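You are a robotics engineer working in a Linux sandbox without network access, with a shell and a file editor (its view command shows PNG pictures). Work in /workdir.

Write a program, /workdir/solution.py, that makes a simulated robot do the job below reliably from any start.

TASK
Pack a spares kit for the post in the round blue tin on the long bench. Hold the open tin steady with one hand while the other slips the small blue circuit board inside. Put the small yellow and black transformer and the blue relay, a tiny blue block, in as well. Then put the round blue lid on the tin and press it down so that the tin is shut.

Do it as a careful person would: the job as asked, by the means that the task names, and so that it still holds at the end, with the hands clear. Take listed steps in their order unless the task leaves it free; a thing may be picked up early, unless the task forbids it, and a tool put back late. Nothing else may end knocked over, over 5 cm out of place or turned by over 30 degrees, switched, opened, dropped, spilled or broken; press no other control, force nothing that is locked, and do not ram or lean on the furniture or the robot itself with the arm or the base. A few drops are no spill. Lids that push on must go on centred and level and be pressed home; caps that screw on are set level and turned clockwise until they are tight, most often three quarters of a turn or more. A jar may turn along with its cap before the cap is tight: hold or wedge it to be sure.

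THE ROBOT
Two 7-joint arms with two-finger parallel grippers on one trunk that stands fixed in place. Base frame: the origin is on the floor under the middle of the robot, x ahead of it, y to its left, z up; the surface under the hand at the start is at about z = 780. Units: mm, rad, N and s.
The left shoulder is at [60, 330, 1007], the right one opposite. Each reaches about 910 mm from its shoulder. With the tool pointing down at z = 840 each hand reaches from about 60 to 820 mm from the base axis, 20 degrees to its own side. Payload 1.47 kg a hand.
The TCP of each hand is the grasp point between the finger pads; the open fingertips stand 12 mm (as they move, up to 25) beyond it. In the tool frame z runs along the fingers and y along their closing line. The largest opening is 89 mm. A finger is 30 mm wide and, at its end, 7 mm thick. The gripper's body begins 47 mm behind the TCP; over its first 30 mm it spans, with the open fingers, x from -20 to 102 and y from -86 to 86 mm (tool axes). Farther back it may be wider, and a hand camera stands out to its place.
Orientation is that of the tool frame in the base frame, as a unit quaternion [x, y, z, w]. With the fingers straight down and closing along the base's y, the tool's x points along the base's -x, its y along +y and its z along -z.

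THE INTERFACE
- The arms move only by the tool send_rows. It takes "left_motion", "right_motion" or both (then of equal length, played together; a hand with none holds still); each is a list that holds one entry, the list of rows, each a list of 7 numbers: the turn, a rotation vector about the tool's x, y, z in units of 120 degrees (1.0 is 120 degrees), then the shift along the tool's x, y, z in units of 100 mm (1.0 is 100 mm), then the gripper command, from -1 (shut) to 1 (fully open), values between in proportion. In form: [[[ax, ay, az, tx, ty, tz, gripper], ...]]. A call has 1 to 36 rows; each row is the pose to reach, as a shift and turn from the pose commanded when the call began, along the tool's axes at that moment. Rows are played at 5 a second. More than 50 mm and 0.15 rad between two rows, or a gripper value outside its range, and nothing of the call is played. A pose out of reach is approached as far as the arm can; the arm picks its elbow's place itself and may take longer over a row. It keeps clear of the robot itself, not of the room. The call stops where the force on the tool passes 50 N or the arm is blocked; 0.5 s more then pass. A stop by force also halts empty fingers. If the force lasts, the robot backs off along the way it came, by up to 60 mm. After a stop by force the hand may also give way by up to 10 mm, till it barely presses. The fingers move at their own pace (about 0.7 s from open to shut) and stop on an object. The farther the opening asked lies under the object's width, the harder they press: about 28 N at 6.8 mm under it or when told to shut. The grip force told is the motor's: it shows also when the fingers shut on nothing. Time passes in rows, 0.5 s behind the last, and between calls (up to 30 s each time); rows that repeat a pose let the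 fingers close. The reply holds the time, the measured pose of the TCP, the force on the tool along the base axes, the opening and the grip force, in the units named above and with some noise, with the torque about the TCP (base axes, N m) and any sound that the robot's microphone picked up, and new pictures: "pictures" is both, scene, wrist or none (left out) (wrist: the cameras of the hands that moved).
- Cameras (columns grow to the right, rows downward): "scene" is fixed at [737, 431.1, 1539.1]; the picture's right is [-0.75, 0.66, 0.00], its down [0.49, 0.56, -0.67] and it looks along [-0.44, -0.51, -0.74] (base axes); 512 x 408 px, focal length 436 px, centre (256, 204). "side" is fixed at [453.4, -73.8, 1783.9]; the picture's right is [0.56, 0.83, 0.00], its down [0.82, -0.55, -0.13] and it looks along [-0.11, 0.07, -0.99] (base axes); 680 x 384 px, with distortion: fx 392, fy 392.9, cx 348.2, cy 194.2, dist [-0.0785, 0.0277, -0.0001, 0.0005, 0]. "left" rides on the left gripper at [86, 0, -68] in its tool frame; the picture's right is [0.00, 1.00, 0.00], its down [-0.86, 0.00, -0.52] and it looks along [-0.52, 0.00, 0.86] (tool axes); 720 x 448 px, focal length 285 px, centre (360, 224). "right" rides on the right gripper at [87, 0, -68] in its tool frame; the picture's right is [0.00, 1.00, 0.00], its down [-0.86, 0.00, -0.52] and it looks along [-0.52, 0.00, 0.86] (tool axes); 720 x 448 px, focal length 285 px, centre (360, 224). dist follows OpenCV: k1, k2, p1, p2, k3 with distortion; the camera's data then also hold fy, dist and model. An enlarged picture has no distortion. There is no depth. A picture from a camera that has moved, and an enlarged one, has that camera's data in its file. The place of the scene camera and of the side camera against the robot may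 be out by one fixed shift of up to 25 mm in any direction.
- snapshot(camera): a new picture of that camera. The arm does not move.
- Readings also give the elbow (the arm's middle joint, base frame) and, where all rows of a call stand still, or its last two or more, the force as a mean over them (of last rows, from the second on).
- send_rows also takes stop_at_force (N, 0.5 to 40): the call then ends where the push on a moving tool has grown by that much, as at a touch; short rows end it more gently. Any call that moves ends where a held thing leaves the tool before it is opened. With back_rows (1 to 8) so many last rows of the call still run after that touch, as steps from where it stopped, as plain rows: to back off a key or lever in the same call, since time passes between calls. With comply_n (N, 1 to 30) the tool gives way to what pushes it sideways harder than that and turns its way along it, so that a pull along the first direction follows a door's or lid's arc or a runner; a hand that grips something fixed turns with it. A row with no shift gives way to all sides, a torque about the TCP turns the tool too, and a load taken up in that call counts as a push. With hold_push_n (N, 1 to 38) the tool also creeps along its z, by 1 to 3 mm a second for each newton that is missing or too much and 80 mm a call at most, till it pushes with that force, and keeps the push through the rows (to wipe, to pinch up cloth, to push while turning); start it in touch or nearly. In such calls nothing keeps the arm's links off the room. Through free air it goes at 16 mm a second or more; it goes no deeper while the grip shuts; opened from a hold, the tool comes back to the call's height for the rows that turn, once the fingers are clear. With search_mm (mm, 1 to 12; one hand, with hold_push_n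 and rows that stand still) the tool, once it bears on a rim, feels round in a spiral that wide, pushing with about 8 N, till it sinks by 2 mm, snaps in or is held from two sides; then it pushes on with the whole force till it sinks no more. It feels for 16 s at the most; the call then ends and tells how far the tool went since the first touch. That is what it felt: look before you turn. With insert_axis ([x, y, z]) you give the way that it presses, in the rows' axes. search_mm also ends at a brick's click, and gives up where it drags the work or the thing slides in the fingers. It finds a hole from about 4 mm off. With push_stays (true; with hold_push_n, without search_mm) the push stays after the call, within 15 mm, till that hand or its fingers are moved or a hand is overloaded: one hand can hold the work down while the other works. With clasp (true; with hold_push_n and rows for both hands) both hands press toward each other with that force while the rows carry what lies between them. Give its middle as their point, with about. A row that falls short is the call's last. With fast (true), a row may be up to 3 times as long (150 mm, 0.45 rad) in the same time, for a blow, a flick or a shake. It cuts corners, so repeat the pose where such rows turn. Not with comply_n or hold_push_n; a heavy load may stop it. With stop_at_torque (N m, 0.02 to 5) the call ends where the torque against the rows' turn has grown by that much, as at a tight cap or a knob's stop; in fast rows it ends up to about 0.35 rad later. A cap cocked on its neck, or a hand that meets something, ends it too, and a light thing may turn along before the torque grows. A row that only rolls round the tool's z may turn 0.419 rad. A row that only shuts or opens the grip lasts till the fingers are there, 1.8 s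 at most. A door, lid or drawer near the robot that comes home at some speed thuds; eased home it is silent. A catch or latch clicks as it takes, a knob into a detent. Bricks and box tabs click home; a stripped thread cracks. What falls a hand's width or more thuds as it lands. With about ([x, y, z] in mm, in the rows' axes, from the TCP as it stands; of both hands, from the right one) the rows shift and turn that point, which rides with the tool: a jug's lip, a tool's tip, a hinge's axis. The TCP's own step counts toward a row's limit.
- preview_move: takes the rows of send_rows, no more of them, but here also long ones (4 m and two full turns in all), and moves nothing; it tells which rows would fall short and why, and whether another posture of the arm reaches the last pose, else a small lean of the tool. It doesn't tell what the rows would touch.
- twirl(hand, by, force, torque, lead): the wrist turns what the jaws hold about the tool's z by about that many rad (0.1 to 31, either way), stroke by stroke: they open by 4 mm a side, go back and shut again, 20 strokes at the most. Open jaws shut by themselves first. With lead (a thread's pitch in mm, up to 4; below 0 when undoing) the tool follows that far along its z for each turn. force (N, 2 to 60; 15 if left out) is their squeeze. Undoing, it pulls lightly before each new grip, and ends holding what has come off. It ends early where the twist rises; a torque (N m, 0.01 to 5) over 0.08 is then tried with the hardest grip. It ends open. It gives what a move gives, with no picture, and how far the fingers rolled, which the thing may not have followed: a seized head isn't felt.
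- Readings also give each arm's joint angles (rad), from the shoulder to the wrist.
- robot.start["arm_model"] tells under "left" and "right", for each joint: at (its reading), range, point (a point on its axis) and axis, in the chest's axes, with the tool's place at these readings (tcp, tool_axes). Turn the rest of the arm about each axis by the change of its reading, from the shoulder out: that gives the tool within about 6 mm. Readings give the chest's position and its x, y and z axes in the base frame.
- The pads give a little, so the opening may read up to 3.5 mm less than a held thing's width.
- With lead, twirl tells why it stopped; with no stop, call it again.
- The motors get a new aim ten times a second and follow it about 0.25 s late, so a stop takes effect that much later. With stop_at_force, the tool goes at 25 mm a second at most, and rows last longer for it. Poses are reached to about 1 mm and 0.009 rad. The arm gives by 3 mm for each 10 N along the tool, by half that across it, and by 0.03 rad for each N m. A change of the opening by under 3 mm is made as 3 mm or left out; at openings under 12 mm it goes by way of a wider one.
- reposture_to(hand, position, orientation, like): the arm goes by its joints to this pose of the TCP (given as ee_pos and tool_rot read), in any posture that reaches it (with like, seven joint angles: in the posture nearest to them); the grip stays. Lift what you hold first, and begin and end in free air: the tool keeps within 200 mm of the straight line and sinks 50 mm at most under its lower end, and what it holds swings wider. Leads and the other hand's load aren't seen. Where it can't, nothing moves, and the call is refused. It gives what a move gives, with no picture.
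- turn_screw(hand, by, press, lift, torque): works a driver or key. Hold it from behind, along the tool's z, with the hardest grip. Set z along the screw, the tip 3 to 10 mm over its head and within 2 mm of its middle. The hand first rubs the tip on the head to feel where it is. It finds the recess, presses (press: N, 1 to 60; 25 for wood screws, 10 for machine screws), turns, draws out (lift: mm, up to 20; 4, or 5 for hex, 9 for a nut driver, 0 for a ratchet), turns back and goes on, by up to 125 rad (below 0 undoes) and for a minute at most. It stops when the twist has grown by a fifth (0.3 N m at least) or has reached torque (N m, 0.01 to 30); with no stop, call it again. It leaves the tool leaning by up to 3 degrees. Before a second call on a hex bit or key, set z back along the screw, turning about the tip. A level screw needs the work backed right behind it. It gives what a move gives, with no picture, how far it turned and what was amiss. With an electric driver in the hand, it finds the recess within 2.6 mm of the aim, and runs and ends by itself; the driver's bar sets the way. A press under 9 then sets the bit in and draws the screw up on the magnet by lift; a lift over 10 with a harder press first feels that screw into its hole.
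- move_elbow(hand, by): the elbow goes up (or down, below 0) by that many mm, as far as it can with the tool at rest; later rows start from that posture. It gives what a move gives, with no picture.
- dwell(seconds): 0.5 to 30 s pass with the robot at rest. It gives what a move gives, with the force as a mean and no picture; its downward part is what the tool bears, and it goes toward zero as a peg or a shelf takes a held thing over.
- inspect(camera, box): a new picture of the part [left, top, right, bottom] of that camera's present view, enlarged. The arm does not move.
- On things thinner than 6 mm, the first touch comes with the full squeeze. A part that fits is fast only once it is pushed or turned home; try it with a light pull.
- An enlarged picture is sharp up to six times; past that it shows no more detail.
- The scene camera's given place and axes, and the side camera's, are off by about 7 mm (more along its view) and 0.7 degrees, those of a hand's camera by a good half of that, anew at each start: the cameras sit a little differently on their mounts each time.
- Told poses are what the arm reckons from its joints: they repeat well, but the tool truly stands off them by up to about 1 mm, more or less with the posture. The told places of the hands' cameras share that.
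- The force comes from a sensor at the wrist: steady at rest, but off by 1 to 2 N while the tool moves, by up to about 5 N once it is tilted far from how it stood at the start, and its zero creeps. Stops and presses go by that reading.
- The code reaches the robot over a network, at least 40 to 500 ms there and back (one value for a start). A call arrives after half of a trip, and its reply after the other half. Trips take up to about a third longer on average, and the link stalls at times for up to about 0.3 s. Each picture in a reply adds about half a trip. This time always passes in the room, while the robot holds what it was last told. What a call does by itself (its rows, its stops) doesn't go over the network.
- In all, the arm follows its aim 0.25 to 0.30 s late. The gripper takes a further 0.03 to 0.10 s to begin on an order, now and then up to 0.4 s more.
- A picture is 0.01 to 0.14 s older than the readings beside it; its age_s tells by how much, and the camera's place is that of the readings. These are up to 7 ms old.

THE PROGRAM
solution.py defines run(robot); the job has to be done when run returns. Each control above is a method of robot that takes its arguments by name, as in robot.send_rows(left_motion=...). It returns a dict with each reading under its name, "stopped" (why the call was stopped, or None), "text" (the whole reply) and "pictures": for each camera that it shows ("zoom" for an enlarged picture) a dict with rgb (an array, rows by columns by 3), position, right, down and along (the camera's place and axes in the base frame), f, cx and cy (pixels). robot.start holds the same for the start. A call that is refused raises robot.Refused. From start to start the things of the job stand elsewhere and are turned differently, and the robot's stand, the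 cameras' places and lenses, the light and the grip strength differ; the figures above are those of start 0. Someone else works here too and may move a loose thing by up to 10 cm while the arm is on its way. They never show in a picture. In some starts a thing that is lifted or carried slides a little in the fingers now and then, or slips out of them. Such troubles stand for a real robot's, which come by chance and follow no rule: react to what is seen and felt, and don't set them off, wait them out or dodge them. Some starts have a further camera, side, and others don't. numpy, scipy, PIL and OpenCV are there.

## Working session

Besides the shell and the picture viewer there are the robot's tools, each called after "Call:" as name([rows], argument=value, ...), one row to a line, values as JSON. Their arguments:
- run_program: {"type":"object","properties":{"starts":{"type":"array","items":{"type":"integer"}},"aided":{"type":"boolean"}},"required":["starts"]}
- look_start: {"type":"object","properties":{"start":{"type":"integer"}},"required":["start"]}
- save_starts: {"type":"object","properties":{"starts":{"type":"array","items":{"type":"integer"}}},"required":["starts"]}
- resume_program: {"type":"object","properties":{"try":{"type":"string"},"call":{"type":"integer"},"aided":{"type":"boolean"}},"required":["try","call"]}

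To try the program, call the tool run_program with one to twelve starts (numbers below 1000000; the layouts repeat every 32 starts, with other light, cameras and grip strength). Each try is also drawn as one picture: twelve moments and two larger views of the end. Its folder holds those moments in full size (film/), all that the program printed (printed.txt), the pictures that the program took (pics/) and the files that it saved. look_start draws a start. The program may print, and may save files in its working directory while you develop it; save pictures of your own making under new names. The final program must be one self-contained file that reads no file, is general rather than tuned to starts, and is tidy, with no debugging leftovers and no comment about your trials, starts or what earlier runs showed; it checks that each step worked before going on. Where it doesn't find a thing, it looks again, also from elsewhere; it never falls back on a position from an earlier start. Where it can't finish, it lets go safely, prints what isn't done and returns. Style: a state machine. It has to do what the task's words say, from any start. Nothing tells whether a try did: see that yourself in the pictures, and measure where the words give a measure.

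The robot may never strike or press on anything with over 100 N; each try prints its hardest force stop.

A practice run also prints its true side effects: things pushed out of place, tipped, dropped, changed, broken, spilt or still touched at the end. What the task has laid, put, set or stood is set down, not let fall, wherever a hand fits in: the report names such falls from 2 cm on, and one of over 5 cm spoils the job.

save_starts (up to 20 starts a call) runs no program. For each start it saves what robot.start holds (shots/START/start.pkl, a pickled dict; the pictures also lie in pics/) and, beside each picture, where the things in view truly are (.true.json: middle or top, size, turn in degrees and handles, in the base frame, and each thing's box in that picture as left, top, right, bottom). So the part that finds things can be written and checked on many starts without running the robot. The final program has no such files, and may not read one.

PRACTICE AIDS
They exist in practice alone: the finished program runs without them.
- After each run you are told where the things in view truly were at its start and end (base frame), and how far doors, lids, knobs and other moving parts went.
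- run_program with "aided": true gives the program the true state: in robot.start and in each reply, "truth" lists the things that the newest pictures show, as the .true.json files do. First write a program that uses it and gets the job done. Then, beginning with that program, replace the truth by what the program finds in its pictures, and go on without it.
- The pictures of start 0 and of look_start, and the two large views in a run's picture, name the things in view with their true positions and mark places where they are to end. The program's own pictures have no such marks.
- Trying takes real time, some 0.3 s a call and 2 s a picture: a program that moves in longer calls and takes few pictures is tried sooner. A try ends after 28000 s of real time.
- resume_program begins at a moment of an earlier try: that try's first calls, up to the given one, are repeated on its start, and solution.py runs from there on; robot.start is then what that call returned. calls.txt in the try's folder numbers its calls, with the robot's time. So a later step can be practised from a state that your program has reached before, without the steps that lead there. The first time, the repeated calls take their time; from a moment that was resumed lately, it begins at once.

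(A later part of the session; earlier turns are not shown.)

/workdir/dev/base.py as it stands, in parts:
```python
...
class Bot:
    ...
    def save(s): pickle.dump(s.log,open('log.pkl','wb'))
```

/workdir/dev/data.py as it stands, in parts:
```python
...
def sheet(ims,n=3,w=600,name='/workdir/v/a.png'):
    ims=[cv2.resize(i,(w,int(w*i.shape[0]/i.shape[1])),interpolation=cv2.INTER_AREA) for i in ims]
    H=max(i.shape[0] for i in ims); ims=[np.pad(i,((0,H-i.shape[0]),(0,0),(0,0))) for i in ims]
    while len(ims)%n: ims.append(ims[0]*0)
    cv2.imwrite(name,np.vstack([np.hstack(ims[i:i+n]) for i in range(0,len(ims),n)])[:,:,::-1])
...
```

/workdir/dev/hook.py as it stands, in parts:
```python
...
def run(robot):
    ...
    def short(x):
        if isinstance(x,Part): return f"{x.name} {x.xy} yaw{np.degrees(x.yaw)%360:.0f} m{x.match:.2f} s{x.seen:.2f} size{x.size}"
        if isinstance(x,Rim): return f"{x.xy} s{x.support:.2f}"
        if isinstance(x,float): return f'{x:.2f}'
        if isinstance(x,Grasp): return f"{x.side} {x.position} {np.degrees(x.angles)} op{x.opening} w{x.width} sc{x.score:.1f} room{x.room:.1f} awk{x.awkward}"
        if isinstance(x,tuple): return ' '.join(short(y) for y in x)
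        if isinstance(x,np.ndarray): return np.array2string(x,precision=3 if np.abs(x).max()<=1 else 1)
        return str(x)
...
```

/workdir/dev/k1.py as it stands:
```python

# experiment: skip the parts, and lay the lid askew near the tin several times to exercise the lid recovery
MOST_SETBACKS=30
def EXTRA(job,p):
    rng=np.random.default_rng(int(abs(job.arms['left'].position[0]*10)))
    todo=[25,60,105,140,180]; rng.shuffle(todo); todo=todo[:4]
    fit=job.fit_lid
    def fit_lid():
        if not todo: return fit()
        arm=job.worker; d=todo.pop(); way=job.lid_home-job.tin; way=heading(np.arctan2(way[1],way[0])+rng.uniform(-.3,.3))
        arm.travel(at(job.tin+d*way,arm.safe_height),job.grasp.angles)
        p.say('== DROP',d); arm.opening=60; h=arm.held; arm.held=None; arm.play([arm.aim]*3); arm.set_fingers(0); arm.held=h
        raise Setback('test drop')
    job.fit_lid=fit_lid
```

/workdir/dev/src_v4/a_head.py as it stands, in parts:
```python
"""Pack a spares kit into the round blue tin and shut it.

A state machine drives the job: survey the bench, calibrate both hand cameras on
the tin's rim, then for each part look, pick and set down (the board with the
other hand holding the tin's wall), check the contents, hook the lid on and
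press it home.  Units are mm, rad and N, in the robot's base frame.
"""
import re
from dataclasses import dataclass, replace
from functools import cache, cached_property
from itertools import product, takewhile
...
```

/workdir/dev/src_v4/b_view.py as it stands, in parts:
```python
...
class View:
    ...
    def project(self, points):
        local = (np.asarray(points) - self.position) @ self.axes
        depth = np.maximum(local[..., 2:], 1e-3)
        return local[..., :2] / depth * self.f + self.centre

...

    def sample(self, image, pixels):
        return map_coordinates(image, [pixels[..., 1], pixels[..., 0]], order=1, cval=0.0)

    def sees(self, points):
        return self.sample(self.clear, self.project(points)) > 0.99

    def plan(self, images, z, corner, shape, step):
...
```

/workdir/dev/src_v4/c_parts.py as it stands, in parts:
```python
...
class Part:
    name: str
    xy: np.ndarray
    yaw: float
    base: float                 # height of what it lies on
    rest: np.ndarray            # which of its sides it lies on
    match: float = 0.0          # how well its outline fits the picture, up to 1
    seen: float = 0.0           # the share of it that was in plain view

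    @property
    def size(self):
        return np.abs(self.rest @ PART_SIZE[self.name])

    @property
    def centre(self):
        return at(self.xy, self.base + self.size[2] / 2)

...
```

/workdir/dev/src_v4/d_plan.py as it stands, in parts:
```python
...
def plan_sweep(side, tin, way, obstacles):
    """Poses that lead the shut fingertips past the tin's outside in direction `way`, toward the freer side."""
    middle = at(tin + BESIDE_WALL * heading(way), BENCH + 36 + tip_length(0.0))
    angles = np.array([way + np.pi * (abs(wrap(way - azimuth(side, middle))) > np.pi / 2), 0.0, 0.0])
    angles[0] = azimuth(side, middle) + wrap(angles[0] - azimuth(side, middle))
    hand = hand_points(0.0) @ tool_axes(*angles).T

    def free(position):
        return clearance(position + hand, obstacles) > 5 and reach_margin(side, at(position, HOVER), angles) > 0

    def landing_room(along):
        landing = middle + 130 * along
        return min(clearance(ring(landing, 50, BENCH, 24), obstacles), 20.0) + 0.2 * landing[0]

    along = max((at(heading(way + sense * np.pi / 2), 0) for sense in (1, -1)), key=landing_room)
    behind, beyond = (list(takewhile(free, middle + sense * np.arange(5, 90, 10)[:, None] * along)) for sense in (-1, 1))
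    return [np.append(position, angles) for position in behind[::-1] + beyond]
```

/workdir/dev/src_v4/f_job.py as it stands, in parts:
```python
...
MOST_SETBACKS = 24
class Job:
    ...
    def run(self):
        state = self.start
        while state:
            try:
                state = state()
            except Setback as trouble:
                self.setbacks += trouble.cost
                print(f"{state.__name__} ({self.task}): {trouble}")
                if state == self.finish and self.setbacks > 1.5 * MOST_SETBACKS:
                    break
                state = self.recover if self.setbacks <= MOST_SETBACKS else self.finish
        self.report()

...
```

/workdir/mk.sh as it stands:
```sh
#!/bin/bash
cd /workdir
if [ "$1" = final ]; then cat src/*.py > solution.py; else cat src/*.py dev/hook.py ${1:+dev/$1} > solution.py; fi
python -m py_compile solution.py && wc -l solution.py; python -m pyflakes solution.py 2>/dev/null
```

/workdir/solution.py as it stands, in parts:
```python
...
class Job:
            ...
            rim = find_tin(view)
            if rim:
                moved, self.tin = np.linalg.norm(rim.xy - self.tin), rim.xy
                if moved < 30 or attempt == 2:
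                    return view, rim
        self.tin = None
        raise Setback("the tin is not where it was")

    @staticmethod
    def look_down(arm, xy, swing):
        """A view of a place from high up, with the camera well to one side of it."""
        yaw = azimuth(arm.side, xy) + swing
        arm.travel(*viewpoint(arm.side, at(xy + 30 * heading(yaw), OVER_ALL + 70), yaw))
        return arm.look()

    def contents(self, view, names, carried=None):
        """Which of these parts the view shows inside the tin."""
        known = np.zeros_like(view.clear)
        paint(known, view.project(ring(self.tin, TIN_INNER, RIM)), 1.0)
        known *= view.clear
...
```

Call:
run_program(starts=[2,21,5], aided=true)

```text
start 2: the program ran to its end; ended at 573 s after 283 calls; force stops 0; side effects: spare transformer was dropped, not set down; transformer was let fall 11 cm into its place; picture: runs/028_start2/film.png
truly, at the start (base frame, mm): timing board middle [623.0, -138.0, 786.0], turned 19.0 degrees; biscuit tin middle [413.0, -146.0, 822.0], turned 5.0 degrees; transformer middle [644.0, 76.0, 795.0], turned -68.0 degrees; relay middle [588.0, -28.0, 790.0], turned -41.0 degrees; yellow pot middle [400.0, -340.0, 830.0], turned 180.0 degrees; lid middle [400.0, 150.0, 797.0], turned 180.0 degrees
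truly, at the end (base frame, mm): timing board middle [416.0, -106.0, 790.0], turned -32.0 degrees; biscuit tin middle [422.0, -138.0, 822.0], turned 11.0 degrees; transformer middle [478.0, -162.0, 799.0], turned 160.0 degrees; relay middle [382.0, -158.0, 794.0], turned 27.0 degrees; yellow pot middle [400.0, -340.0, 830.0], turned 180.0 degrees; power board middle [540.0, -630.0, 813.0], turned -87.0 degrees; lid middle [423.0, -138.0, 869.0], turned 180.0 degrees
place_part (board): test drop
place_part (board): test drop
place_part (transformer): test drop
place_part (transformer): test drop
place_part (relay): test drop
place_part (relay): test drop
The kit is packed and the tin is shut.

start 21: the program ran to its end; ended at 825 s after 379 calls; force stops 0; side effects: spare relay was dropped, not set down; relay was let fall 12 cm into its place; picture: runs/028_start21/film.png
truly, at the start (base frame, mm): timing board middle [604.0, -45.0, 786.0], turned 137.0 degrees; biscuit tin middle [386.0, -5.0, 822.0], turned -153.0 degrees; transformer middle [543.0, 165.0, 795.0], turned -105.0 degrees; relay middle [615.0, -172.0, 790.0], turned 77.0 degrees; lid middle [400.0, 250.0, 797.0], turned 180.0 degrees; yellow pot middle [400.0, -240.0, 830.0], turned 180.0 degrees
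truly, at the end (base frame, mm): timing board middle [384.0, -19.0, 788.0], turned 89.0 degrees; biscuit tin middle [389.0, 8.0, 822.0], turned -154.0 degrees; transformer middle [392.0, 59.0, 799.0], turned 86.0 degrees; relay middle [430.0, 13.0, 792.0], turned 76.0 degrees; yellow pot middle [400.0, -240.0, 830.0], turned 180.0 degrees; power board middle [540.0, -530.0, 813.0], turned -87.0 degrees; timing board middle [430.0, -710.0, 806.0], turned -85.0 degrees; lid middle [389.0, 8.0, 869.0], turned -180.0 degrees
place_part (board): test drop
place_part (board): test drop
place_part (board): test drop
place_part (transformer): test drop
place_part (transformer): test drop
place_part (relay): test drop
place_part (relay): test drop
The kit is packed and the tin is shut.

start 5: the program ran to its end; ended at 581 s after 313 calls; force stops 0; side effects: spare transformer was dropped, not set down; spare relay was dropped, not set down; transformer was let fall 12 cm into its place; relay was let fall 12 cm into its place; picture: runs/028_start5/film.png
truly, at the start (base frame, mm): timing board middle [635.0, 102.0, 786.0], turned 168.0 degrees; biscuit tin middle [350.0, -111.0, 822.0], turned 112.0 degrees; transformer middle [542.0, 64.0, 795.0], turned 70.0 degrees; relay middle [530.0, -196.0, 790.0], turned -79.0 degrees; yellow pot middle [400.0, -290.0, 830.0], turned 180.0 degrees; lid middle [400.0, 200.0, 797.0], turned 180.0 degrees
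truly, at the end (base frame, mm): timing board middle [302.0, -102.0, 790.0], turned -110.0 degrees; biscuit tin middle [343.0, -116.0, 822.0], turned 119.0 degrees; transformer middle [371.0, -120.0, 799.0], turned -31.0 degrees; relay middle [389.0, -91.0, 792.0], turned -151.0 degrees; yellow pot middle [400.0, -290.0, 830.0], turned 180.0 degrees; power board middle [540.0, -580.0, 813.0], turned -87.0 degrees; lid middle [343.0, -116.0, 869.0], turned -180.0 degrees; timing board middle [430.0, -760.0, 806.0], turned -85.0 degrees
place_part (board): it slipped out of the fingers
place_part (board): test drop
place_part (board): it slipped out of the fingers
place_part (transformer): test drop
place_part (relay): test drop
place_part (relay): test drop
The kit is packed and the tin is shut.
```

```bash
cd /workdir && ./mk.sh k1.py
```

```text
1659 solution.py
```

Call:
run_program(starts=[28,7,12], aided=true)

```text
start 28: the program ran to its end; ended at 837 s after 384 calls; force stops 0; side effects: none; picture: runs/029_start28/film.png
truly, at the start (base frame, mm): timing board middle [650.0, -50.0, 786.0], turned 180.0 degrees; biscuit tin middle [413.0, -88.0, 822.0], turned 135.0 degrees; transformer middle [683.0, -147.0, 795.0], turned 119.0 degrees; relay middle [661.0, 12.0, 790.0], turned 43.0 degrees; lid middle [450.0, 200.0, 797.0], turned 180.0 degrees; yellow pot middle [450.0, -290.0, 830.0], turned 180.0 degrees
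truly, at the end (base frame, mm): timing board middle [428.0, -61.0, 790.0], turned -110.0 degrees; biscuit tin middle [415.0, -89.0, 822.0], turned 135.0 degrees; transformer middle [394.0, -135.0, 799.0], turned 64.0 degrees; relay middle [368.0, -84.0, 794.0], turned -6.0 degrees; yellow pot middle [450.0, -290.0, 830.0], turned 180.0 degrees
place_part (board): it slipped out of the fingers
place_part (transformer): it slipped out of the fingers
place_part (transformer): it slipped out of the fingers
fit_lid (lid): it slipped out of the fingers
fit_lid (lid): test drop
fit_lid (lid): test drop
fit_lid (lid): test drop
shift_lid (lid): the right arm fell short
The kit is packed and the tin is shut.

start 7: the program ran to its end; ended at 717 s after 334 calls; force stops 0; side effects: none; picture: runs/029_start7/film.png
truly, at the start (base frame, mm): timing board middle [625.0, -47.0, 786.0], turned -174.0 degrees; biscuit tin middle [403.0, -30.0, 822.0], turned -141.0 degrees; transformer middle [686.0, 96.0, 795.0], turned -2.0 degrees; relay middle [648.0, 17.0, 790.0], turned -30.0 degrees; yellow pot middle [450.0, -240.0, 830.0], turned 180.0 degrees; lid middle [450.0, 250.0, 797.0], turned 180.0 degrees
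truly, at the end (base frame, mm): timing board middle [418.0, -61.0, 790.0], turned 100.0 degrees; biscuit tin middle [411.0, -29.0, 822.0], turned -138.0 degrees; transformer middle [401.0, 20.0, 799.0], turned 104.0 degrees; relay middle [358.0, -23.0, 794.0], turned 174.0 degrees; yellow pot middle [450.0, -240.0, 830.0], turned 180.0 degrees; power board middle [590.0, -530.0, 813.0], turned -87.0 degrees
place_part (relay): it slipped out of the fingers
fit_lid (lid): test drop
fit_lid (lid): it slipped out of the fingers
fit_lid (lid): test drop
shift_lid (lid): it slipped out of the fingers
shift_lid (lid): it slipped out of the fingers
shift_lid (lid): it slipped out of the fingers
fit_lid (lid): test drop
shift_lid (lid): it slipped out of the fingers
The kit is packed and the tin is shut.

start 12: the program ran to its end; ended at 609 s after 314 calls; force stops 0; side effects: none; picture: runs/029_start12/film.png
truly, at the start (base frame, mm): timing board middle [627.0, -70.0, 786.0], turned -43.0 degrees; biscuit tin middle [344.0, -67.0, 822.0], turned -18.0 degrees; transformer middle [589.0, 79.0, 795.0], turned -54.0 degrees; relay middle [514.0, -59.0, 790.0], turned -13.0 degrees; yellow pot middle [400.0, -240.0, 830.0], turned 180.0 degrees; lid middle [400.0, 250.0, 797.0], turned 180.0 degrees
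truly, at the end (base frame, mm): timing board middle [364.0, -38.0, 790.0], turned 76.0 degrees; biscuit tin middle [345.0, -68.0, 822.0], turned -17.0 degrees; transformer middle [332.0, -110.0, 799.0], turned 75.0 degrees; relay middle [302.0, -63.0, 794.0], turned -7.0 degrees; yellow pot middle [400.0, -240.0, 830.0], turned 180.0 degrees; power board middle [540.0, -530.0, 813.0], turned -87.0 degrees; timing board middle [430.0, -710.0, 806.0], turned -85.0 degrees
place_part (board): it slipped out of the fingers
fit_lid (lid): test drop
shift_lid (lid): it slipped out of the fingers
fit_lid (lid): test drop
fit_lid (lid): test drop
fit_lid (lid): test drop
shift_lid (lid): it slipped out of the fingers
The kit is packed and the tin is shut.
```

View /workdir/runs/029_start28/film.png

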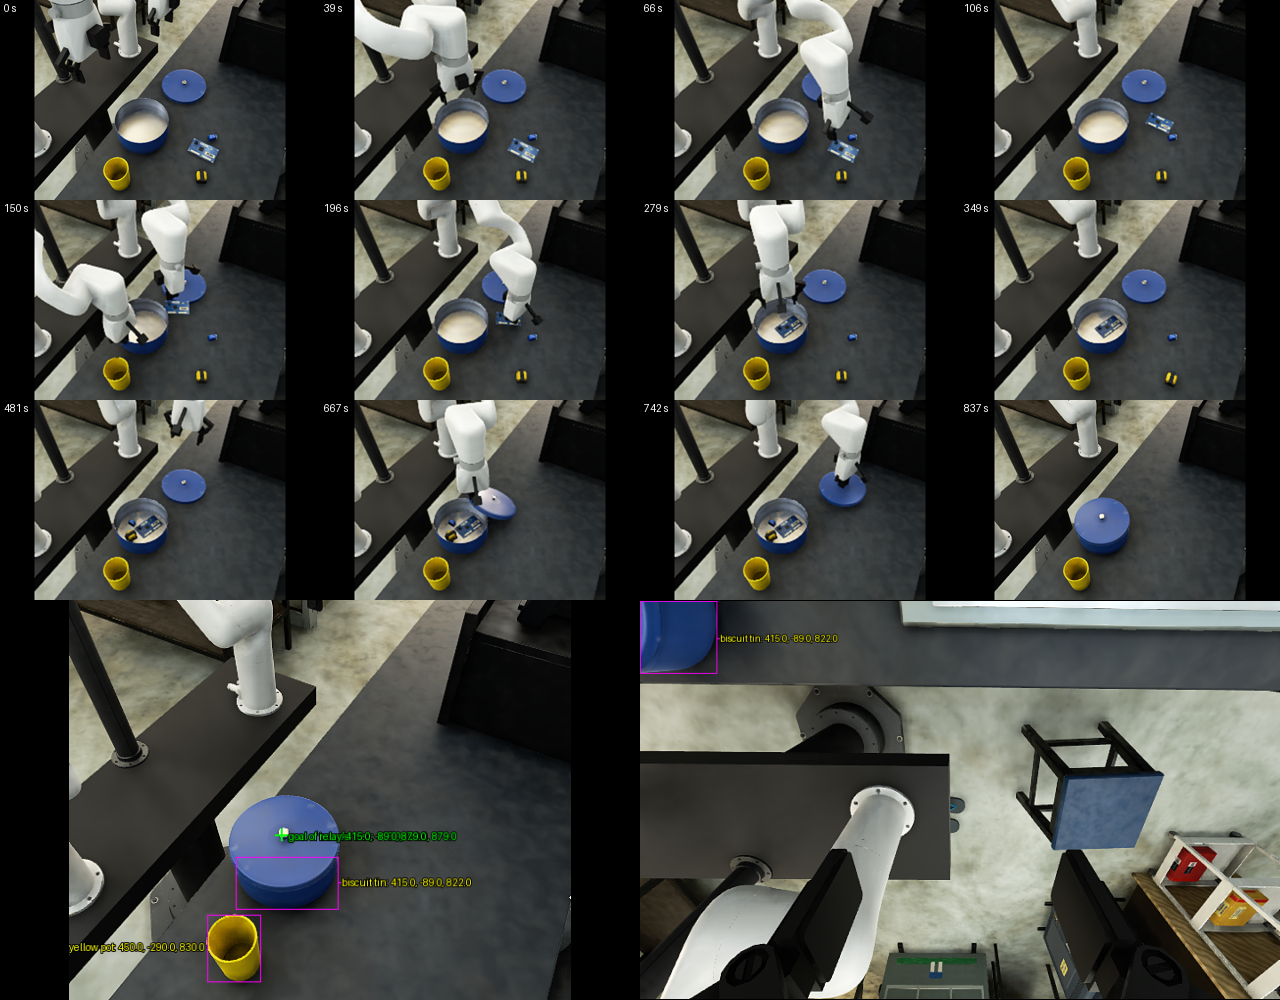

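```bash
cd /workdir && ls runs/029_start28 runs/029_start28/film && grep -n -B12 -A25 "fell short" runs/029_start28/dbg.txt | cut -c1-230 | grep -v truth
```

```text
runs/029_start28:
calls.txt
dbg.txt
film
film.png
log.pkl
pics
printed.txt
solution.py

runs/029_start28/film:
00_0s.png
01_39s.png
02_66s.png
03_106s.png
04_150s.png
05_196s.png
06_279s.png
07_349s.png
08_481s.png
09_667s.png
10_742s.png
11_837s.png
620-       find_tilted_lid [463.1  56.1 828.1] [0.171 0.421 0.891] 0.80
621-314 688.1 send_ r n20 fNone p[ 451.7   84.1 1070.7] a[112.6   0.2   0.1] F[0.3 0.2 0.7] g88.9   
622-315 688.1 snaps r n0 fNone p[ 451.7   84.1 1070.7] a[112.6   0.2   0.1] F[0.3 0.2 0.7] g88.9   
624-316 693.2 send_ r n19 fNone p[ 490.1   43.4 1069.7] a[-25.2   0.1  -0.1] F[0.3 0.2 0.5] g88.9   
625-317 693.2 snaps r n0 fNone p[ 490.1   43.4 1069.7] a[-25.2   0.1  -0.1] F[0.3 0.2 0.5] g88.9   
627-       find_tilted_lid [462.8  55.9 827.2] [0.162 0.444 0.881] 0.88
628-== shift_lid lid
629-318 697.6 send_ r n15 fNone p[ 481.9   72.2 1053.6] a[  9.8 -12.9  -7. ] F[0.3 0.2 0.9] g49.7   
630-319 699.4 repos r n0 fNone p[ 462.2   53.4 1053. ] a[ 10.  -13.1  -6.9] F[-0.1  0.2  0.3] g49.7   
631:!! SETBACK the right arm fell short
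632-== recover lid
633-320 704.0 send_ r n15 fNone p[ 259.4 -478.9 1101.2] a[-0.1  0.  -0.2] F[0.3 0.3 0.7] g88.9   
634-321 705.9 move_ r n0 fNone p[ 259.5 -478.6 1101.4] a[-0.2 -0.   0. ] F[0.5 0.3 0.7] g88.9 ('ELBOW', array([-0.3, -0.8, -0.2]), [-106.0, -285.0, 1249.8])  
635-== check_lid lid
636-322 709.3 send_ l n9 fNone p[ 487.8   73.5 1069.9] a[34.4  0.3  0. ] F[0.  0.3 0.4] g88.9   
637-323 709.3 snaps l n0 fNone p[ 487.8   73.5 1069.9] a[34.4  0.3  0. ] F[0.  0.3 0.4] g88.9   
639-324 715.2 send_ l n19 fNone p[ 456.6   27.  1070.1] a[-102.9   -0.2   -0. ] F[0.1 0.4 0.4] g88.9   
640-325 715.2 snaps l n0 fNone p[ 456.6   27.  1070.1] a[-102.9   -0.2   -0. ] F[0.1 0.4 0.4] g88.9   
642-       find_tilted_lid [461.3  57.9 827.6] [0.145 0.424 0.894] 0.96
643-== shift_lid lid
644-326 719.6 send_ l n14 fNone p[ 476.1   99.  1039.2] a[-32.5   6.7 -25.8] F[-0.3  0.4  0.7] g49.9   
645-327 724.4 send_ l n20 f4.0 p[475.3  98.5 943.2] a[-32.7   6.7 -25.8] F[0.  0.4 0.6] g49.9   
646-328 726.5 send_ l n6 f4.0 p[475.4  99.  913.9] a[-32.7   6.8 -25.8] F[-0.1  0.2  0.8] g49.9   
647-329 729.3 send_ l n10 f4.0 p[467.8  78.  869.5] a[-32.7   6.7 -25.8] F[0.1 0.4 0.8] g49.9   
648-330 731.0 send_ l n3 fNone p[468.1  78.3 869.7] a[-32.7   6.8 -25.8] F[-0.1  0.5  0.8] g21.3   
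649-       plan_shift [532.3 208.8 827. ]
650-331 733.2 send_ l n7 fNone p[468.5  77.9 992.5] a[-32.6   6.7 -25.7] F[-0.1  0.4 -0.5] g21.3   
651-332 735.4 send_ l n7 fNone p[467.7  77.7 991.3] a[-16.4  -0.    0.1] F[-0.1  0.4 -1. ] g21.3   
652-333 737.6 send_ l n6 fNone p[532.8 209.  952.4] a[-16.6   0.1   0.1] F[-0.2  0.5 -0.7] g21.3   
653-334 742.5 send_ l n20 f4.0 p[531.9 208.6 853.8] a[-16.6  -0.    0. ] F[-0.1  0.4 -0.6] g21.3   
654-335 744.1 send_ l n4 f4.0 p[532.4 208.6 835. ] a[-16.6   0.1   0. ] F[ 0.2  0.4 -0.6] g21.3   
655-336 746.5 send_ l n13 f3.0 p[532.3 208.2 829. ] a[-16.6   0.1   0.2] F[0.3 0.3 0.8] g21.3   stopped in row 8 (left hand): the force on the tool changed by as much as was asked; the commanded pose now lies on the row's line, as
656-337 748.2 send_ l n3 fNone p[532.5 208.3 829. ] a[-16.6  -0.2  -0.1] F[0.  0.5 0.6] g29.9   
```

```bash
cd /workdir && python - <<'E'
import re
p='src/a_head.py'; s=open(p).read()
old=s[:s.index('import re')]
new='''"""Pack a spares kit into the round blue tin and shut it.

A state machine drives the job: survey the bench, calibrate both hand cameras on
the tin's rim, then look at, pick and set down each part (the board while the
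other hand holds the tin's wall), count the contents, hook the lid on and press
it home.  A step that fails its check raises a Setback, upon which the hands are
freed and the bench is looked at afresh.  Units are mm, rad and N, in the
robot's base frame.
"""
'''
s=s.replace(old,new); open(p,'w').write(s)

p='src/d_plan.py'; s=open(p).read()
s=s.replace('''    behind, beyond = (list(takewhile(free, middle + sense * np.arange(5, 90, 10)[:, None] * along)) for sense in (-1, 1))
''','''    steps = np.arange(5, 90, 10)[:, None] * along
    behind, beyond = list(takewhile(free, middle - steps)), list(takewhile(free, middle + steps))
''')
open(p,'w').write(s)

p='src/f_job.py'; s=open(p).read()
s=s.replace('''            except Setback as trouble:
                self.setbacks += trouble.cost
''','''            except Exception as trouble:        # whatever went wrong, the hands have to be freed safely
                self.setbacks += trouble.cost if isinstance(trouble, Setback) else MOST_SETBACKS / 3
''')
open(p,'w').write(s)
E
./mk.sh final; awk 'length>120{print FILENAME": "FNR}' solution.py
python - <<'E'
import ast,re,collections
src=open('/workdir/solution.py').read(); t=ast.parse(src)
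used=collections.Counter()
for n in ast.walk(t):
    if isinstance(n,ast.Name) and isinstance(n.ctx,ast.Load): used[n.id]+=1
    if isinstance(n,ast.Attribute) and isinstance(n.ctx,ast.Load): used[n.attr]+=1
    if isinstance(n,ast.keyword): used[n.arg]+=0
defs=set()
for n in ast.walk(t):
    if isinstance(n,(ast.FunctionDef,ast.ClassDef)): defs.add(n.name)
    if isinstance(n,ast.Name) and isinstance(n.ctx,ast.Store): defs.add(n.id)
    if isinstance(n,ast.Attribute) and isinstance(n.ctx,ast.Store): defs.add(n.attr)
    if isinstance(n,ast.alias): defs.add(n.asname or n.name)
    if isinstance(n,ast.arg): defs.add(n.arg)
print('unused:',sorted(d for d in defs if not used[d]))
for f in ast.walk(t):
    if isinstance(f,ast.FunctionDef):
        st={n.id for n in ast.walk(f) if isinstance(n,ast.Name) and isinstance(n.ctx,ast.Store)}|{a.arg for a in f.args.args}
        ld={n.id for n in ast.walk(f) if isinstance(n,ast.Name) and isinstance(n.ctx,ast.Load)}
        if st-ld-{'_'}: print(f.name,st-ld-{'_'})
print(re.findall(r'.*(?:truth|trial|debug|open\(|start \d).*',src))
E
```

```text
1589 solution.py
unused: ['_', 'sees']
sample {'self'}
['    def best_shift(trial, slack):', '        for corners, coloured in trial.solids_from(view.position):', '            flat = view.on_plane(view.project(corners), z) - trial.xy', '        first = np.round((trial.xy - part.xy) / step).astype(int) + border - slack', '        return replace(trial, xy=trial.xy + step * (np.array([row, column]) - slack), match=float(scores[row, column]),', '                   key=lambda trial: trial.match)']
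```

```bash
cd /workdir && grep -n "\.seen\|seen=" src/*.py; grep -n "\.support\|\.room\|\.score\|\.pressed\|\.dragged\|\.fall\b" src/*.py | wc -l; grep -n "TIN_INNER\|LID_EDGE" src/*.py | wc -l
```

```text
src/c_parts.py:108:                       seen=float(np.sum(inside * plain[window][row:row + cells, column:column + cells])))
29
10
```

```bash
cd /workdir && python - <<'E'
p='src/c_parts.py'; s=open(p).read()
s=s.replace('''    seen: float = 0.0           # the share of it that was in plain view
''','')
s=s.replace('''        return replace(trial, xy=trial.xy + step * (np.array([row, column]) - slack), match=float(scores[row, column]),
                       seen=float(np.sum(inside * plain[window][row:row + cells, column:column + cells])))
''','''        return replace(trial, xy=trial.xy + step * (np.array([row, column]) - slack), match=float(scores[row, column]))
''')
s=s.replace('trial','guess')
open(p,'w').write(s)
p='src/b_view.py'; s=open(p).read()
s=s.replace('''    def sample(self, image, pixels):
        return map_coordinates(image, [pixels[..., 1], pixels[..., 0]], order=1, cval=0.0)

    def sees(self, points):
        return self.sample(self.clear, self.project(points)) > 0.99
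''','''    @staticmethod
    def sample(image, pixels):
        return map_coordinates(image, [pixels[..., 1], pixels[..., 0]], order=1, cval=0.0)
''')
open(p,'w').write(s)
p='dev/hook.py'; s=open(p).read()
s=s.replace(' s{x.seen:.2f}','')
open(p,'w').write(s)
E
./mk.sh final; awk 'length>120{print FILENAME": "FNR}' solution.py; grep -n "sees\|trial" solution.py
```

```text
1585 solution.py
290:    """The tin's middle as the hand that pinches its wall sees it: the pinch may swing the tin round itself."""
964:LOOK_HEIGHT = RIM + 105.0       # from here a camera sees the tin's whole rim and floor
```

Call:
run_program(starts=[128,129,130,131,132,133,134,135,136,137,138,139])

```text
start 128: the program ran to its end; ended at 283 s after 153 calls; force stops 0; side effects: none; picture: runs/030_start128/film.png
truly, at the start (base frame, mm): timing board middle [650.0, 22.0, 786.0], turned 148.0 degrees; biscuit tin middle [357.0, -101.0, 822.0], turned 85.0 degrees; transformer middle [542.0, 3.0, 795.0], turned -137.0 degrees; relay middle [531.0, -249.0, 790.0], turned -113.0 degrees; lid middle [400.0, 150.0, 797.0], turned 180.0 degrees; yellow pot middle [400.0, -340.0, 830.0], turned 180.0 degrees
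truly, at the end (base frame, mm): timing board middle [367.0, -74.0, 790.0], turned -106.0 degrees; biscuit tin middle [358.0, -102.0, 822.0], turned 87.0 degrees; transformer middle [347.0, -152.0, 799.0], turned -103.0 degrees; relay middle [305.0, -90.0, 794.0], turned 167.0 degrees; yellow pot middle [400.0, -340.0, 830.0], turned 180.0 degrees; power board middle [540.0, -630.0, 813.0], turned -87.0 degrees
The kit is packed and the tin is shut.

start 129: the program ran to its end; ended at 429 s after 228 calls; force stops 0; side effects: none; picture: runs/030_start129/film.png
truly, at the start (base frame, mm): timing board middle [617.0, 31.0, 786.0], turned 169.0 degrees; biscuit tin middle [335.0, -46.0, 822.0], turned 106.0 degrees; transformer middle [640.0, 122.0, 795.0], turned 173.0 degrees; relay middle [539.0, -128.0, 790.0], turned 33.0 degrees; yellow pot middle [400.0, -240.0, 830.0], turned 180.0 degrees; lid middle [400.0, 250.0, 797.0], turned 180.0 degrees
truly, at the end (base frame, mm): timing board middle [356.0, -20.0, 790.0], turned -104.0 degrees; biscuit tin middle [351.0, -51.0, 822.0], turned 98.0 degrees; transformer middle [339.0, -95.0, 799.0], turned -104.0 degrees; relay middle [406.0, -57.0, 794.0], turned -6.0 degrees; yellow pot middle [400.0, -240.0, 830.0], turned 180.0 degrees; power board middle [540.0, -530.0, 813.0], turned -87.0 degrees; timing board middle [430.0, -710.0, 806.0], turned -85.0 degrees
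pick_part (board): a finger met something on the way down
place_part (board): it slipped out of the fingers
place_part (transformer): it slipped out of the fingers
The kit is packed and the tin is shut.

start 130: the program ran to its end; ended at 298 s after 151 calls; force stops 0; side effects: none; picture: runs/030_start130/film.png
truly, at the start (base frame, mm): timing board middle [623.0, -138.0, 786.0], turned 19.0 degrees; biscuit tin middle [413.0, -146.0, 822.0], turned 5.0 degrees; transformer middle [644.0, 76.0, 795.0], turned -68.0 degrees; relay middle [588.0, -28.0, 790.0], turned -41.0 degrees; yellow pot middle [400.0, -340.0, 830.0], turned 180.0 degrees; lid middle [400.0, 150.0, 797.0], turned 180.0 degrees
truly, at the end (base frame, mm): timing board middle [430.0, -163.0, 790.0], turned -63.0 degrees; biscuit tin middle [417.0, -139.0, 822.0], turned 8.0 degrees; transformer middle [395.0, -93.0, 799.0], turned -63.0 degrees; relay middle [376.0, -160.0, 794.0], turned 27.0 degrees; yellow pot middle [400.0, -340.0, 830.0], turned 180.0 degrees; power board middle [540.0, -630.0, 813.0], turned -87.0 degrees; lid middle [418.0, -139.0, 869.0], turned -180.0 degrees
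The kit is packed and the tin is shut.

start 131: the program ran to its end; ended at 305 s after 172 calls; force stops 0; side effects: none; picture: runs/030_start131/film.png
truly, at the start (base frame, mm): timing board middle [539.0, -86.0, 786.0], turned -28.0 degrees; biscuit tin middle [302.0, -85.0, 822.0], turned 114.0 degrees; transformer middle [517.0, 124.0, 795.0], turned 93.0 degrees; relay middle [596.0, -188.0, 790.0], turned 107.0 degrees; yellow pot middle [350.0, -290.0, 830.0], turned 180.0 degrees; lid middle [350.0, 200.0, 797.0], turned 180.0 degrees
truly, at the end (base frame, mm): timing board middle [370.0, -58.0, 790.0], turned -86.0 degrees; biscuit tin middle [370.0, -30.0, 822.0], turned 114.0 degrees; transformer middle [369.0, 21.0, 799.0], turned 90.0 degrees; relay middle [419.0, -27.0, 794.0], turned -176.0 degrees; yellow pot middle [350.0, -290.0, 830.0], turned 180.0 degrees; power board middle [490.0, -580.0, 813.0], turned -87.0 degrees; timing board middle [380.0, -760.0, 806.0], turned -85.0 degrees; lid middle [370.0, -30.0, 869.0], turned -180.0 degrees
calibrate (left camera): the views of the tin disagree
The kit is packed and the tin is shut.

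start 132: the program ran to its end; ended at 379 s after 185 calls; force stops 0; side effects: none; picture: runs/030_start132/film.png
truly, at the start (base frame, mm): timing board middle [522.0, -58.0, 786.0], turned -56.0 degrees; biscuit tin middle [333.0, -97.0, 822.0], turned 3.0 degrees; transformer middle [617.0, -37.0, 795.0], turned 106.0 degrees; relay middle [596.0, -163.0, 790.0], turned 149.0 degrees; lid middle [400.0, 150.0, 797.0], turned -180.0 degrees; yellow pot middle [400.0, -340.0, 830.0], turned -180.0 degrees
truly, at the end (base frame, mm): timing board middle [345.0, -70.0, 790.0], turned 73.0 degrees; biscuit tin middle [338.0, -97.0, 822.0], turned 3.0 degrees; transformer middle [324.0, -147.0, 799.0], turned -107.0 degrees; relay middle [391.0, -104.0, 800.0], turned -42.0 degrees; yellow pot middle [400.0, -340.0, 830.0], turned -180.0 degrees; power board middle [540.0, -630.0, 813.0], turned -87.0 degrees
place_part (relay): it slipped out of the fingers
The kit is packed and the tin is shut.

start 133: the program ran to its end; ended at 291 s after 151 calls; force stops 0; side effects: none; picture: runs/030_start133/film.png
truly, at the start (base frame, mm): timing board middle [635.0, 102.0, 786.0], turned 168.0 degrees; biscuit tin middle [350.0, -111.0, 822.0], turned 112.0 degrees; transformer middle [542.0, 64.0, 795.0], turned 70.0 degrees; relay middle [530.0, -196.0, 790.0], turned -79.0 degrees; yellow pot middle [400.0, -290.0, 830.0], turned 180.0 degrees; lid middle [400.0, 200.0, 797.0], turned 180.0 degrees
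truly, at the end (base frame, mm): timing board middle [353.0, -81.0, 790.0], turned -97.0 degrees; biscuit tin middle [349.0, -110.0, 822.0], turned 116.0 degrees; transformer middle [338.0, -158.0, 799.0], turned 78.0 degrees; relay middle [293.0, -107.0, 794.0], turned 178.0 degrees; yellow pot middle [400.0, -290.0, 830.0], turned 180.0 degrees; power board middle [540.0, -580.0, 813.0], turned -87.0 degrees; lid middle [349.0, -110.0, 869.0], turned -180.0 degrees
The kit is packed and the tin is shut.

start 134: the program ran to its end; ended at 271 s after 157 calls; force stops 0; side effects: none; picture: runs/030_start134/film.png
truly, at the start (base frame, mm): timing board middle [560.0, -98.0, 786.0], turned 148.0 degrees; biscuit tin middle [339.0, -166.0, 822.0], turned 9.0 degrees; transformer middle [636.0, 28.0, 795.0], turned 73.0 degrees; relay middle [481.0, -182.0, 790.0], turned 120.0 degrees; lid middle [400.0, 150.0, 797.0], turned 180.0 degrees; yellow pot middle [400.0, -340.0, 830.0], turned 180.0 degrees
truly, at the end (base frame, mm): timing board middle [351.0, -138.0, 790.0], turned -112.0 degrees; biscuit tin middle [340.0, -167.0, 822.0], turned 10.0 degrees; transformer middle [315.0, -212.0, 799.0], turned 60.0 degrees; relay middle [281.0, -146.0, 794.0], turned 161.0 degrees; yellow pot middle [400.0, -340.0, 830.0], turned 180.0 degrees; lid middle [340.0, -167.0, 869.0], turned -180.0 degrees; power board middle [540.0, -630.0, 813.0], turned -87.0 degrees
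The kit is packed and the tin is shut.

start 135: the program ran to its end; ended at 332 s after 171 calls; force stops 0; side effects: none; picture: runs/030_start135/film.png
truly, at the start (base frame, mm): timing board middle [625.0, -47.0, 786.0], turned -174.0 degrees; biscuit tin middle [403.0, -30.0, 822.0], turned -141.0 degrees; transformer middle [686.0, 96.0, 795.0], turned -2.0 degrees; relay middle [648.0, 17.0, 790.0], turned -30.0 degrees; lid middle [450.0, 250.0, 797.0], turned 180.0 degrees; yellow pot middle [450.0, -240.0, 830.0], turned 180.0 degrees
truly, at the end (base frame, mm): timing board middle [414.0, -60.0, 790.0], turned 101.0 degrees; biscuit tin middle [410.0, -28.0, 822.0], turned -139.0 degrees; transformer middle [397.0, 21.0, 799.0], turned -76.0 degrees; relay middle [463.0, -16.0, 794.0], turned 14.0 degrees; yellow pot middle [450.0, -240.0, 830.0], turned 180.0 degrees; timing board middle [480.0, -710.0, 806.0], turned -85.0 degrees; power board middle [590.0, -530.0, 813.0], turned -87.0 degrees
place_part (transformer): it slipped out of the fingers
The kit is packed and the tin is shut.

start 136: the program ran to its end; ended at 402 s after 220 calls; force stops 0; side effects: none; picture: runs/030_start136/film.png
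truly, at the start (base frame, mm): timing board middle [668.0, 33.0, 786.0], turned 120.0 degrees; biscuit tin middle [481.0, -78.0, 822.0], turned 4.0 degrees; transformer middle [559.0, 92.0, 795.0], turned -141.0 degrees; relay middle [682.0, -137.0, 790.0], turned -47.0 degrees; yellow pot middle [450.0, -240.0, 830.0], turned 180.0 degrees; lid middle [450.0, 250.0, 797.0], turned 180.0 degrees
truly, at the end (base frame, mm): timing board middle [492.0, -63.0, 790.0], turned -135.0 degrees; biscuit tin middle [476.0, -78.0, 822.0], turned 10.0 degrees; transformer middle [434.0, -114.0, 799.0], turned -139.0 degrees; relay middle [438.0, -49.0, 794.0], turned -39.0 degrees; yellow pot middle [450.0, -240.0, 830.0], turned 180.0 degrees; timing board middle [480.0, -710.0, 806.0], turned -85.0 degrees; power board middle [590.0, -530.0, 813.0], turned -87.0 degrees
pick_part (board): a finger met something on the way down
fit_lid (lid): it slipped out of the fingers
The kit is packed and the tin is shut.

start 137: the program ran to its end; ended at 335 s after 183 calls; force stops 0; side effects: none; picture: runs/030_start137/film.png
truly, at the start (base frame, mm): timing board middle [622.0, 91.0, 786.0], turned 46.0 degrees; biscuit tin middle [353.0, -37.0, 822.0], turned 10.0 degrees; transformer middle [642.0, -115.0, 795.0], turned 53.0 degrees; relay middle [578.0, -202.0, 790.0], turned 139.0 degrees; yellow pot middle [400.0, -240.0, 830.0], turned 180.0 degrees; lid middle [400.0, 250.0, 797.0], turned 180.0 degrees
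truly, at the end (base frame, mm): timing board middle [364.0, -8.0, 790.0], turned 78.0 degrees; biscuit tin middle [357.0, -37.0, 822.0], turned 10.0 degrees; transformer middle [345.0, -80.0, 799.0], turned -16.0 degrees; relay middle [303.0, -31.0, 794.0], turned 174.0 degrees; yellow pot middle [400.0, -240.0, 830.0], turned 180.0 degrees; power board middle [540.0, -530.0, 813.0], turned -87.0 degrees; timing board middle [430.0, -710.0, 806.0], turned -85.0 degrees; lid middle [357.0, -38.0, 869.0], turned 180.0 degrees
place_part (transformer): it slipped out of the fingers
pick_lid (lid): it is not where it was seen
check_lid (lid): the right arm fell short
The kit is packed and the tin is shut.

start 138: the program ran to its end; ended at 316 s after 167 calls; force stops 0; side effects: none; picture: runs/030_start138/film.png
truly, at the start (base frame, mm): timing board middle [548.0, 128.0, 786.0], turned -87.0 degrees; biscuit tin middle [420.0, -113.0, 822.0], turned -85.0 degrees; transformer middle [638.0, 114.0, 795.0], turned 134.0 degrees; relay middle [554.0, -236.0, 790.0], turned 63.0 degrees; yellow pot middle [400.0, -290.0, 830.0], turned 180.0 degrees; lid middle [400.0, 200.0, 797.0], turned 180.0 degrees
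truly, at the end (base frame, mm): timing board middle [440.0, -89.0, 790.0], turned 59.0 degrees; biscuit tin middle [423.0, -113.0, 822.0], turned -85.0 degrees; transformer middle [396.0, -156.0, 799.0], turned -121.0 degrees; relay middle [378.0, -98.0, 794.0], turned -19.0 degrees; yellow pot middle [400.0, -290.0, 830.0], turned 180.0 degrees; power board middle [540.0, -580.0, 813.0], turned -87.0 degrees; timing board middle [430.0, -760.0, 806.0], turned -85.0 degrees
pick_part (transformer): the fingers did not close on it
The kit is packed and the tin is shut.

start 139: the program ran to its end; ended at 386 s after 195 calls; force stops 0; side effects: none; picture: runs/030_start139/film.png
truly, at the start (base frame, mm): timing board middle [604.0, -41.0, 786.0], turned -142.0 degrees; biscuit tin middle [377.0, -146.0, 822.0], turned -112.0 degrees; transformer middle [643.0, 93.0, 795.0], turned 90.0 degrees; relay middle [574.0, -165.0, 790.0], turned 124.0 degrees; yellow pot middle [400.0, -340.0, 830.0], turned 180.0 degrees; lid middle [400.0, 150.0, 797.0], turned 180.0 degrees
truly, at the end (base frame, mm): timing board middle [406.0, -124.0, 790.0], turned -125.0 degrees; biscuit tin middle [388.0, -147.0, 822.0], turned -116.0 degrees; transformer middle [358.0, -182.0, 799.0], turned 139.0 degrees; relay middle [342.0, -118.0, 794.0], turned 149.0 degrees; yellow pot middle [400.0, -340.0, 830.0], turned 180.0 degrees; lid middle [388.0, -148.0, 869.0], turned -178.0 degrees; power board middle [540.0, -630.0, 813.0], turned -87.0 degrees
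place_part (transformer): it slipped out of the fingers
fit_lid (lid): it slipped out of the fingers
fit_lid (lid): it slipped out of the fingers
The kit is packed and the tin is shut.
```

```bash
cd /workdir && cat > dev/ends.py <<'E'
import sys,glob,re
from PIL import Image, ImageDraw
import numpy as np
run=sys.argv[1]; ds=sorted(glob.glob(f'/workdir/runs/{run}_start*'),key=lambda d:int(d.split('start')[-1]))
W=400; sheet=Image.new('RGB',(4*W,((len(ds)+3)//4)*320))
for i,d in enumerate(ds):
    f=sorted(glob.glob(d+'/film/*.png'))[-1]; im=Image.open(f).convert('RGB')
    im=im.resize((W,int(im.height*W/im.width)),Image.LANCZOS)
    ImageDraw.Draw(im).text((4,4),d.split('/')[-1]+' '+f.split('/')[-1],fill=(255,255,0))
    sheet.paste(im,((i%4)*W,(i//4)*320))
sheet.save('/workdir/v/a.png'); print(im.size)
E
python dev/ends.py 030; for s in 129 136 137 138; do echo == $s; ls runs/030_start$s | tr '\n' ' '; ls runs/030_start$s/pics | wc -l; done; sed -n 1,8p runs/030_start137/calls.txt | cut -c1-200
```

```text
(400, 250)
== 129
calls.txt film film.png pics printed.txt solution.py 100
== 136
calls.txt film film.png pics printed.txt solution.py 102
== 137
calls.txt film film.png pics printed.txt solution.py 94
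== 138
calls.txt film film.png pics printed.txt solution.py 80
1 0.1 s snapshot
2 0.8 s snapshot
3 5.9 s send_rows
4 7.5 s send_rows
5 8.6 s move_elbow
6 10.4 s send_rows
7 10.5 s snapshot
8 14.2 s send_rows
```

View /workdir/v/a.png

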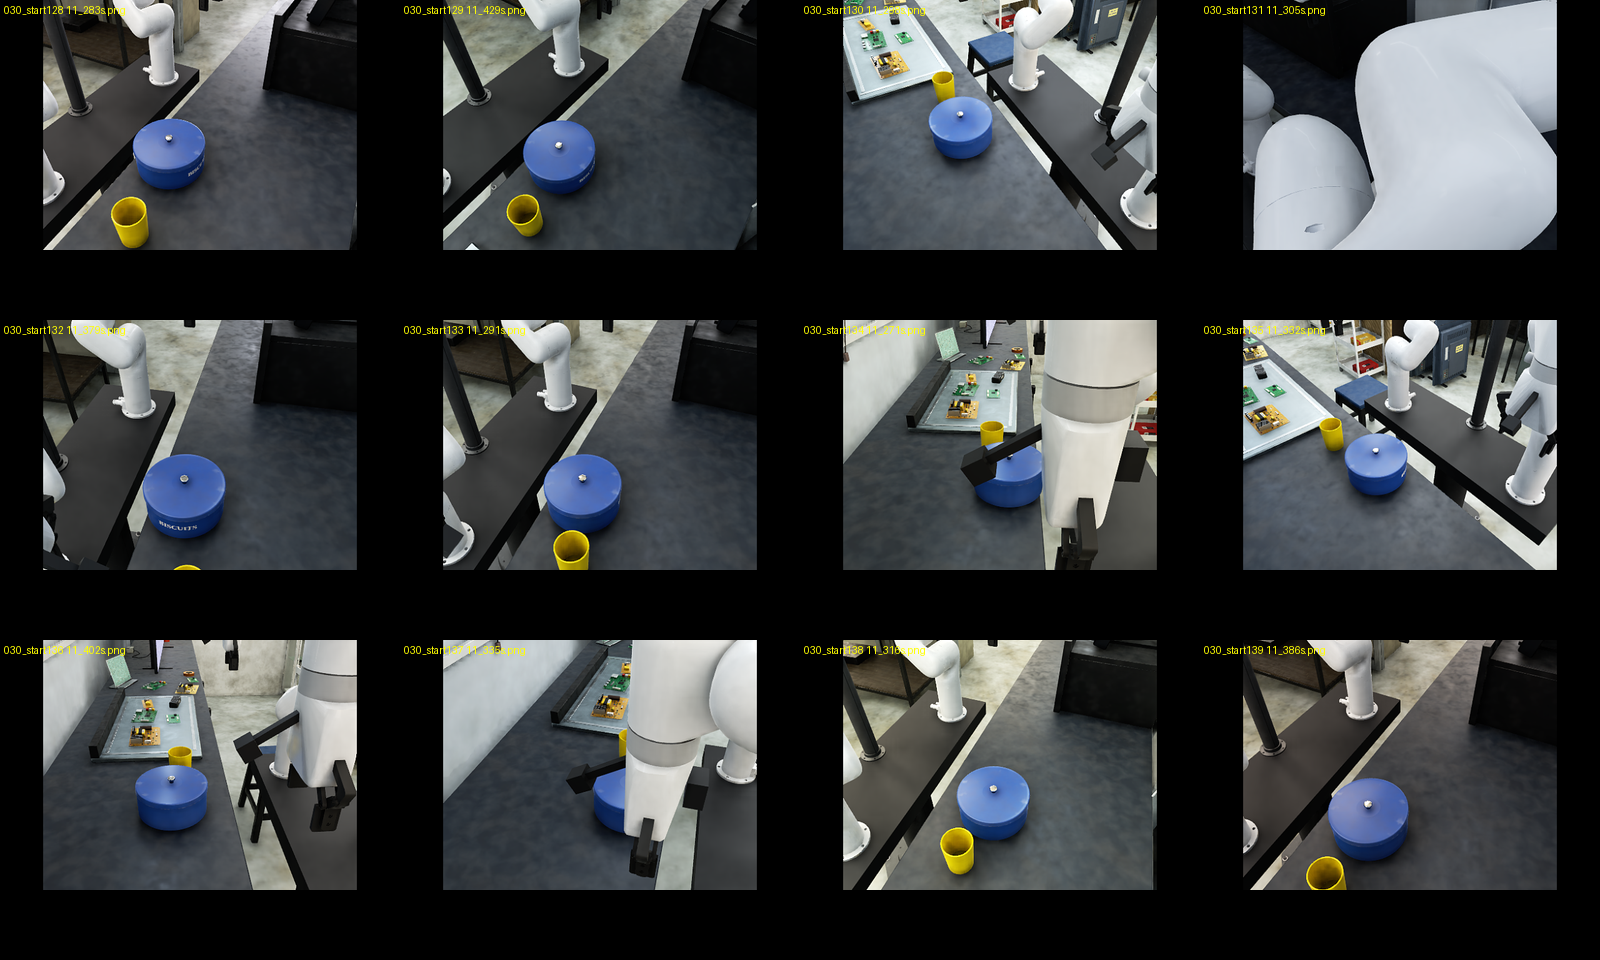

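```bash
cd /workdir && cp solution.py dev/final_030.py && ./mk.sh
```

```text
1644 solution.py
```

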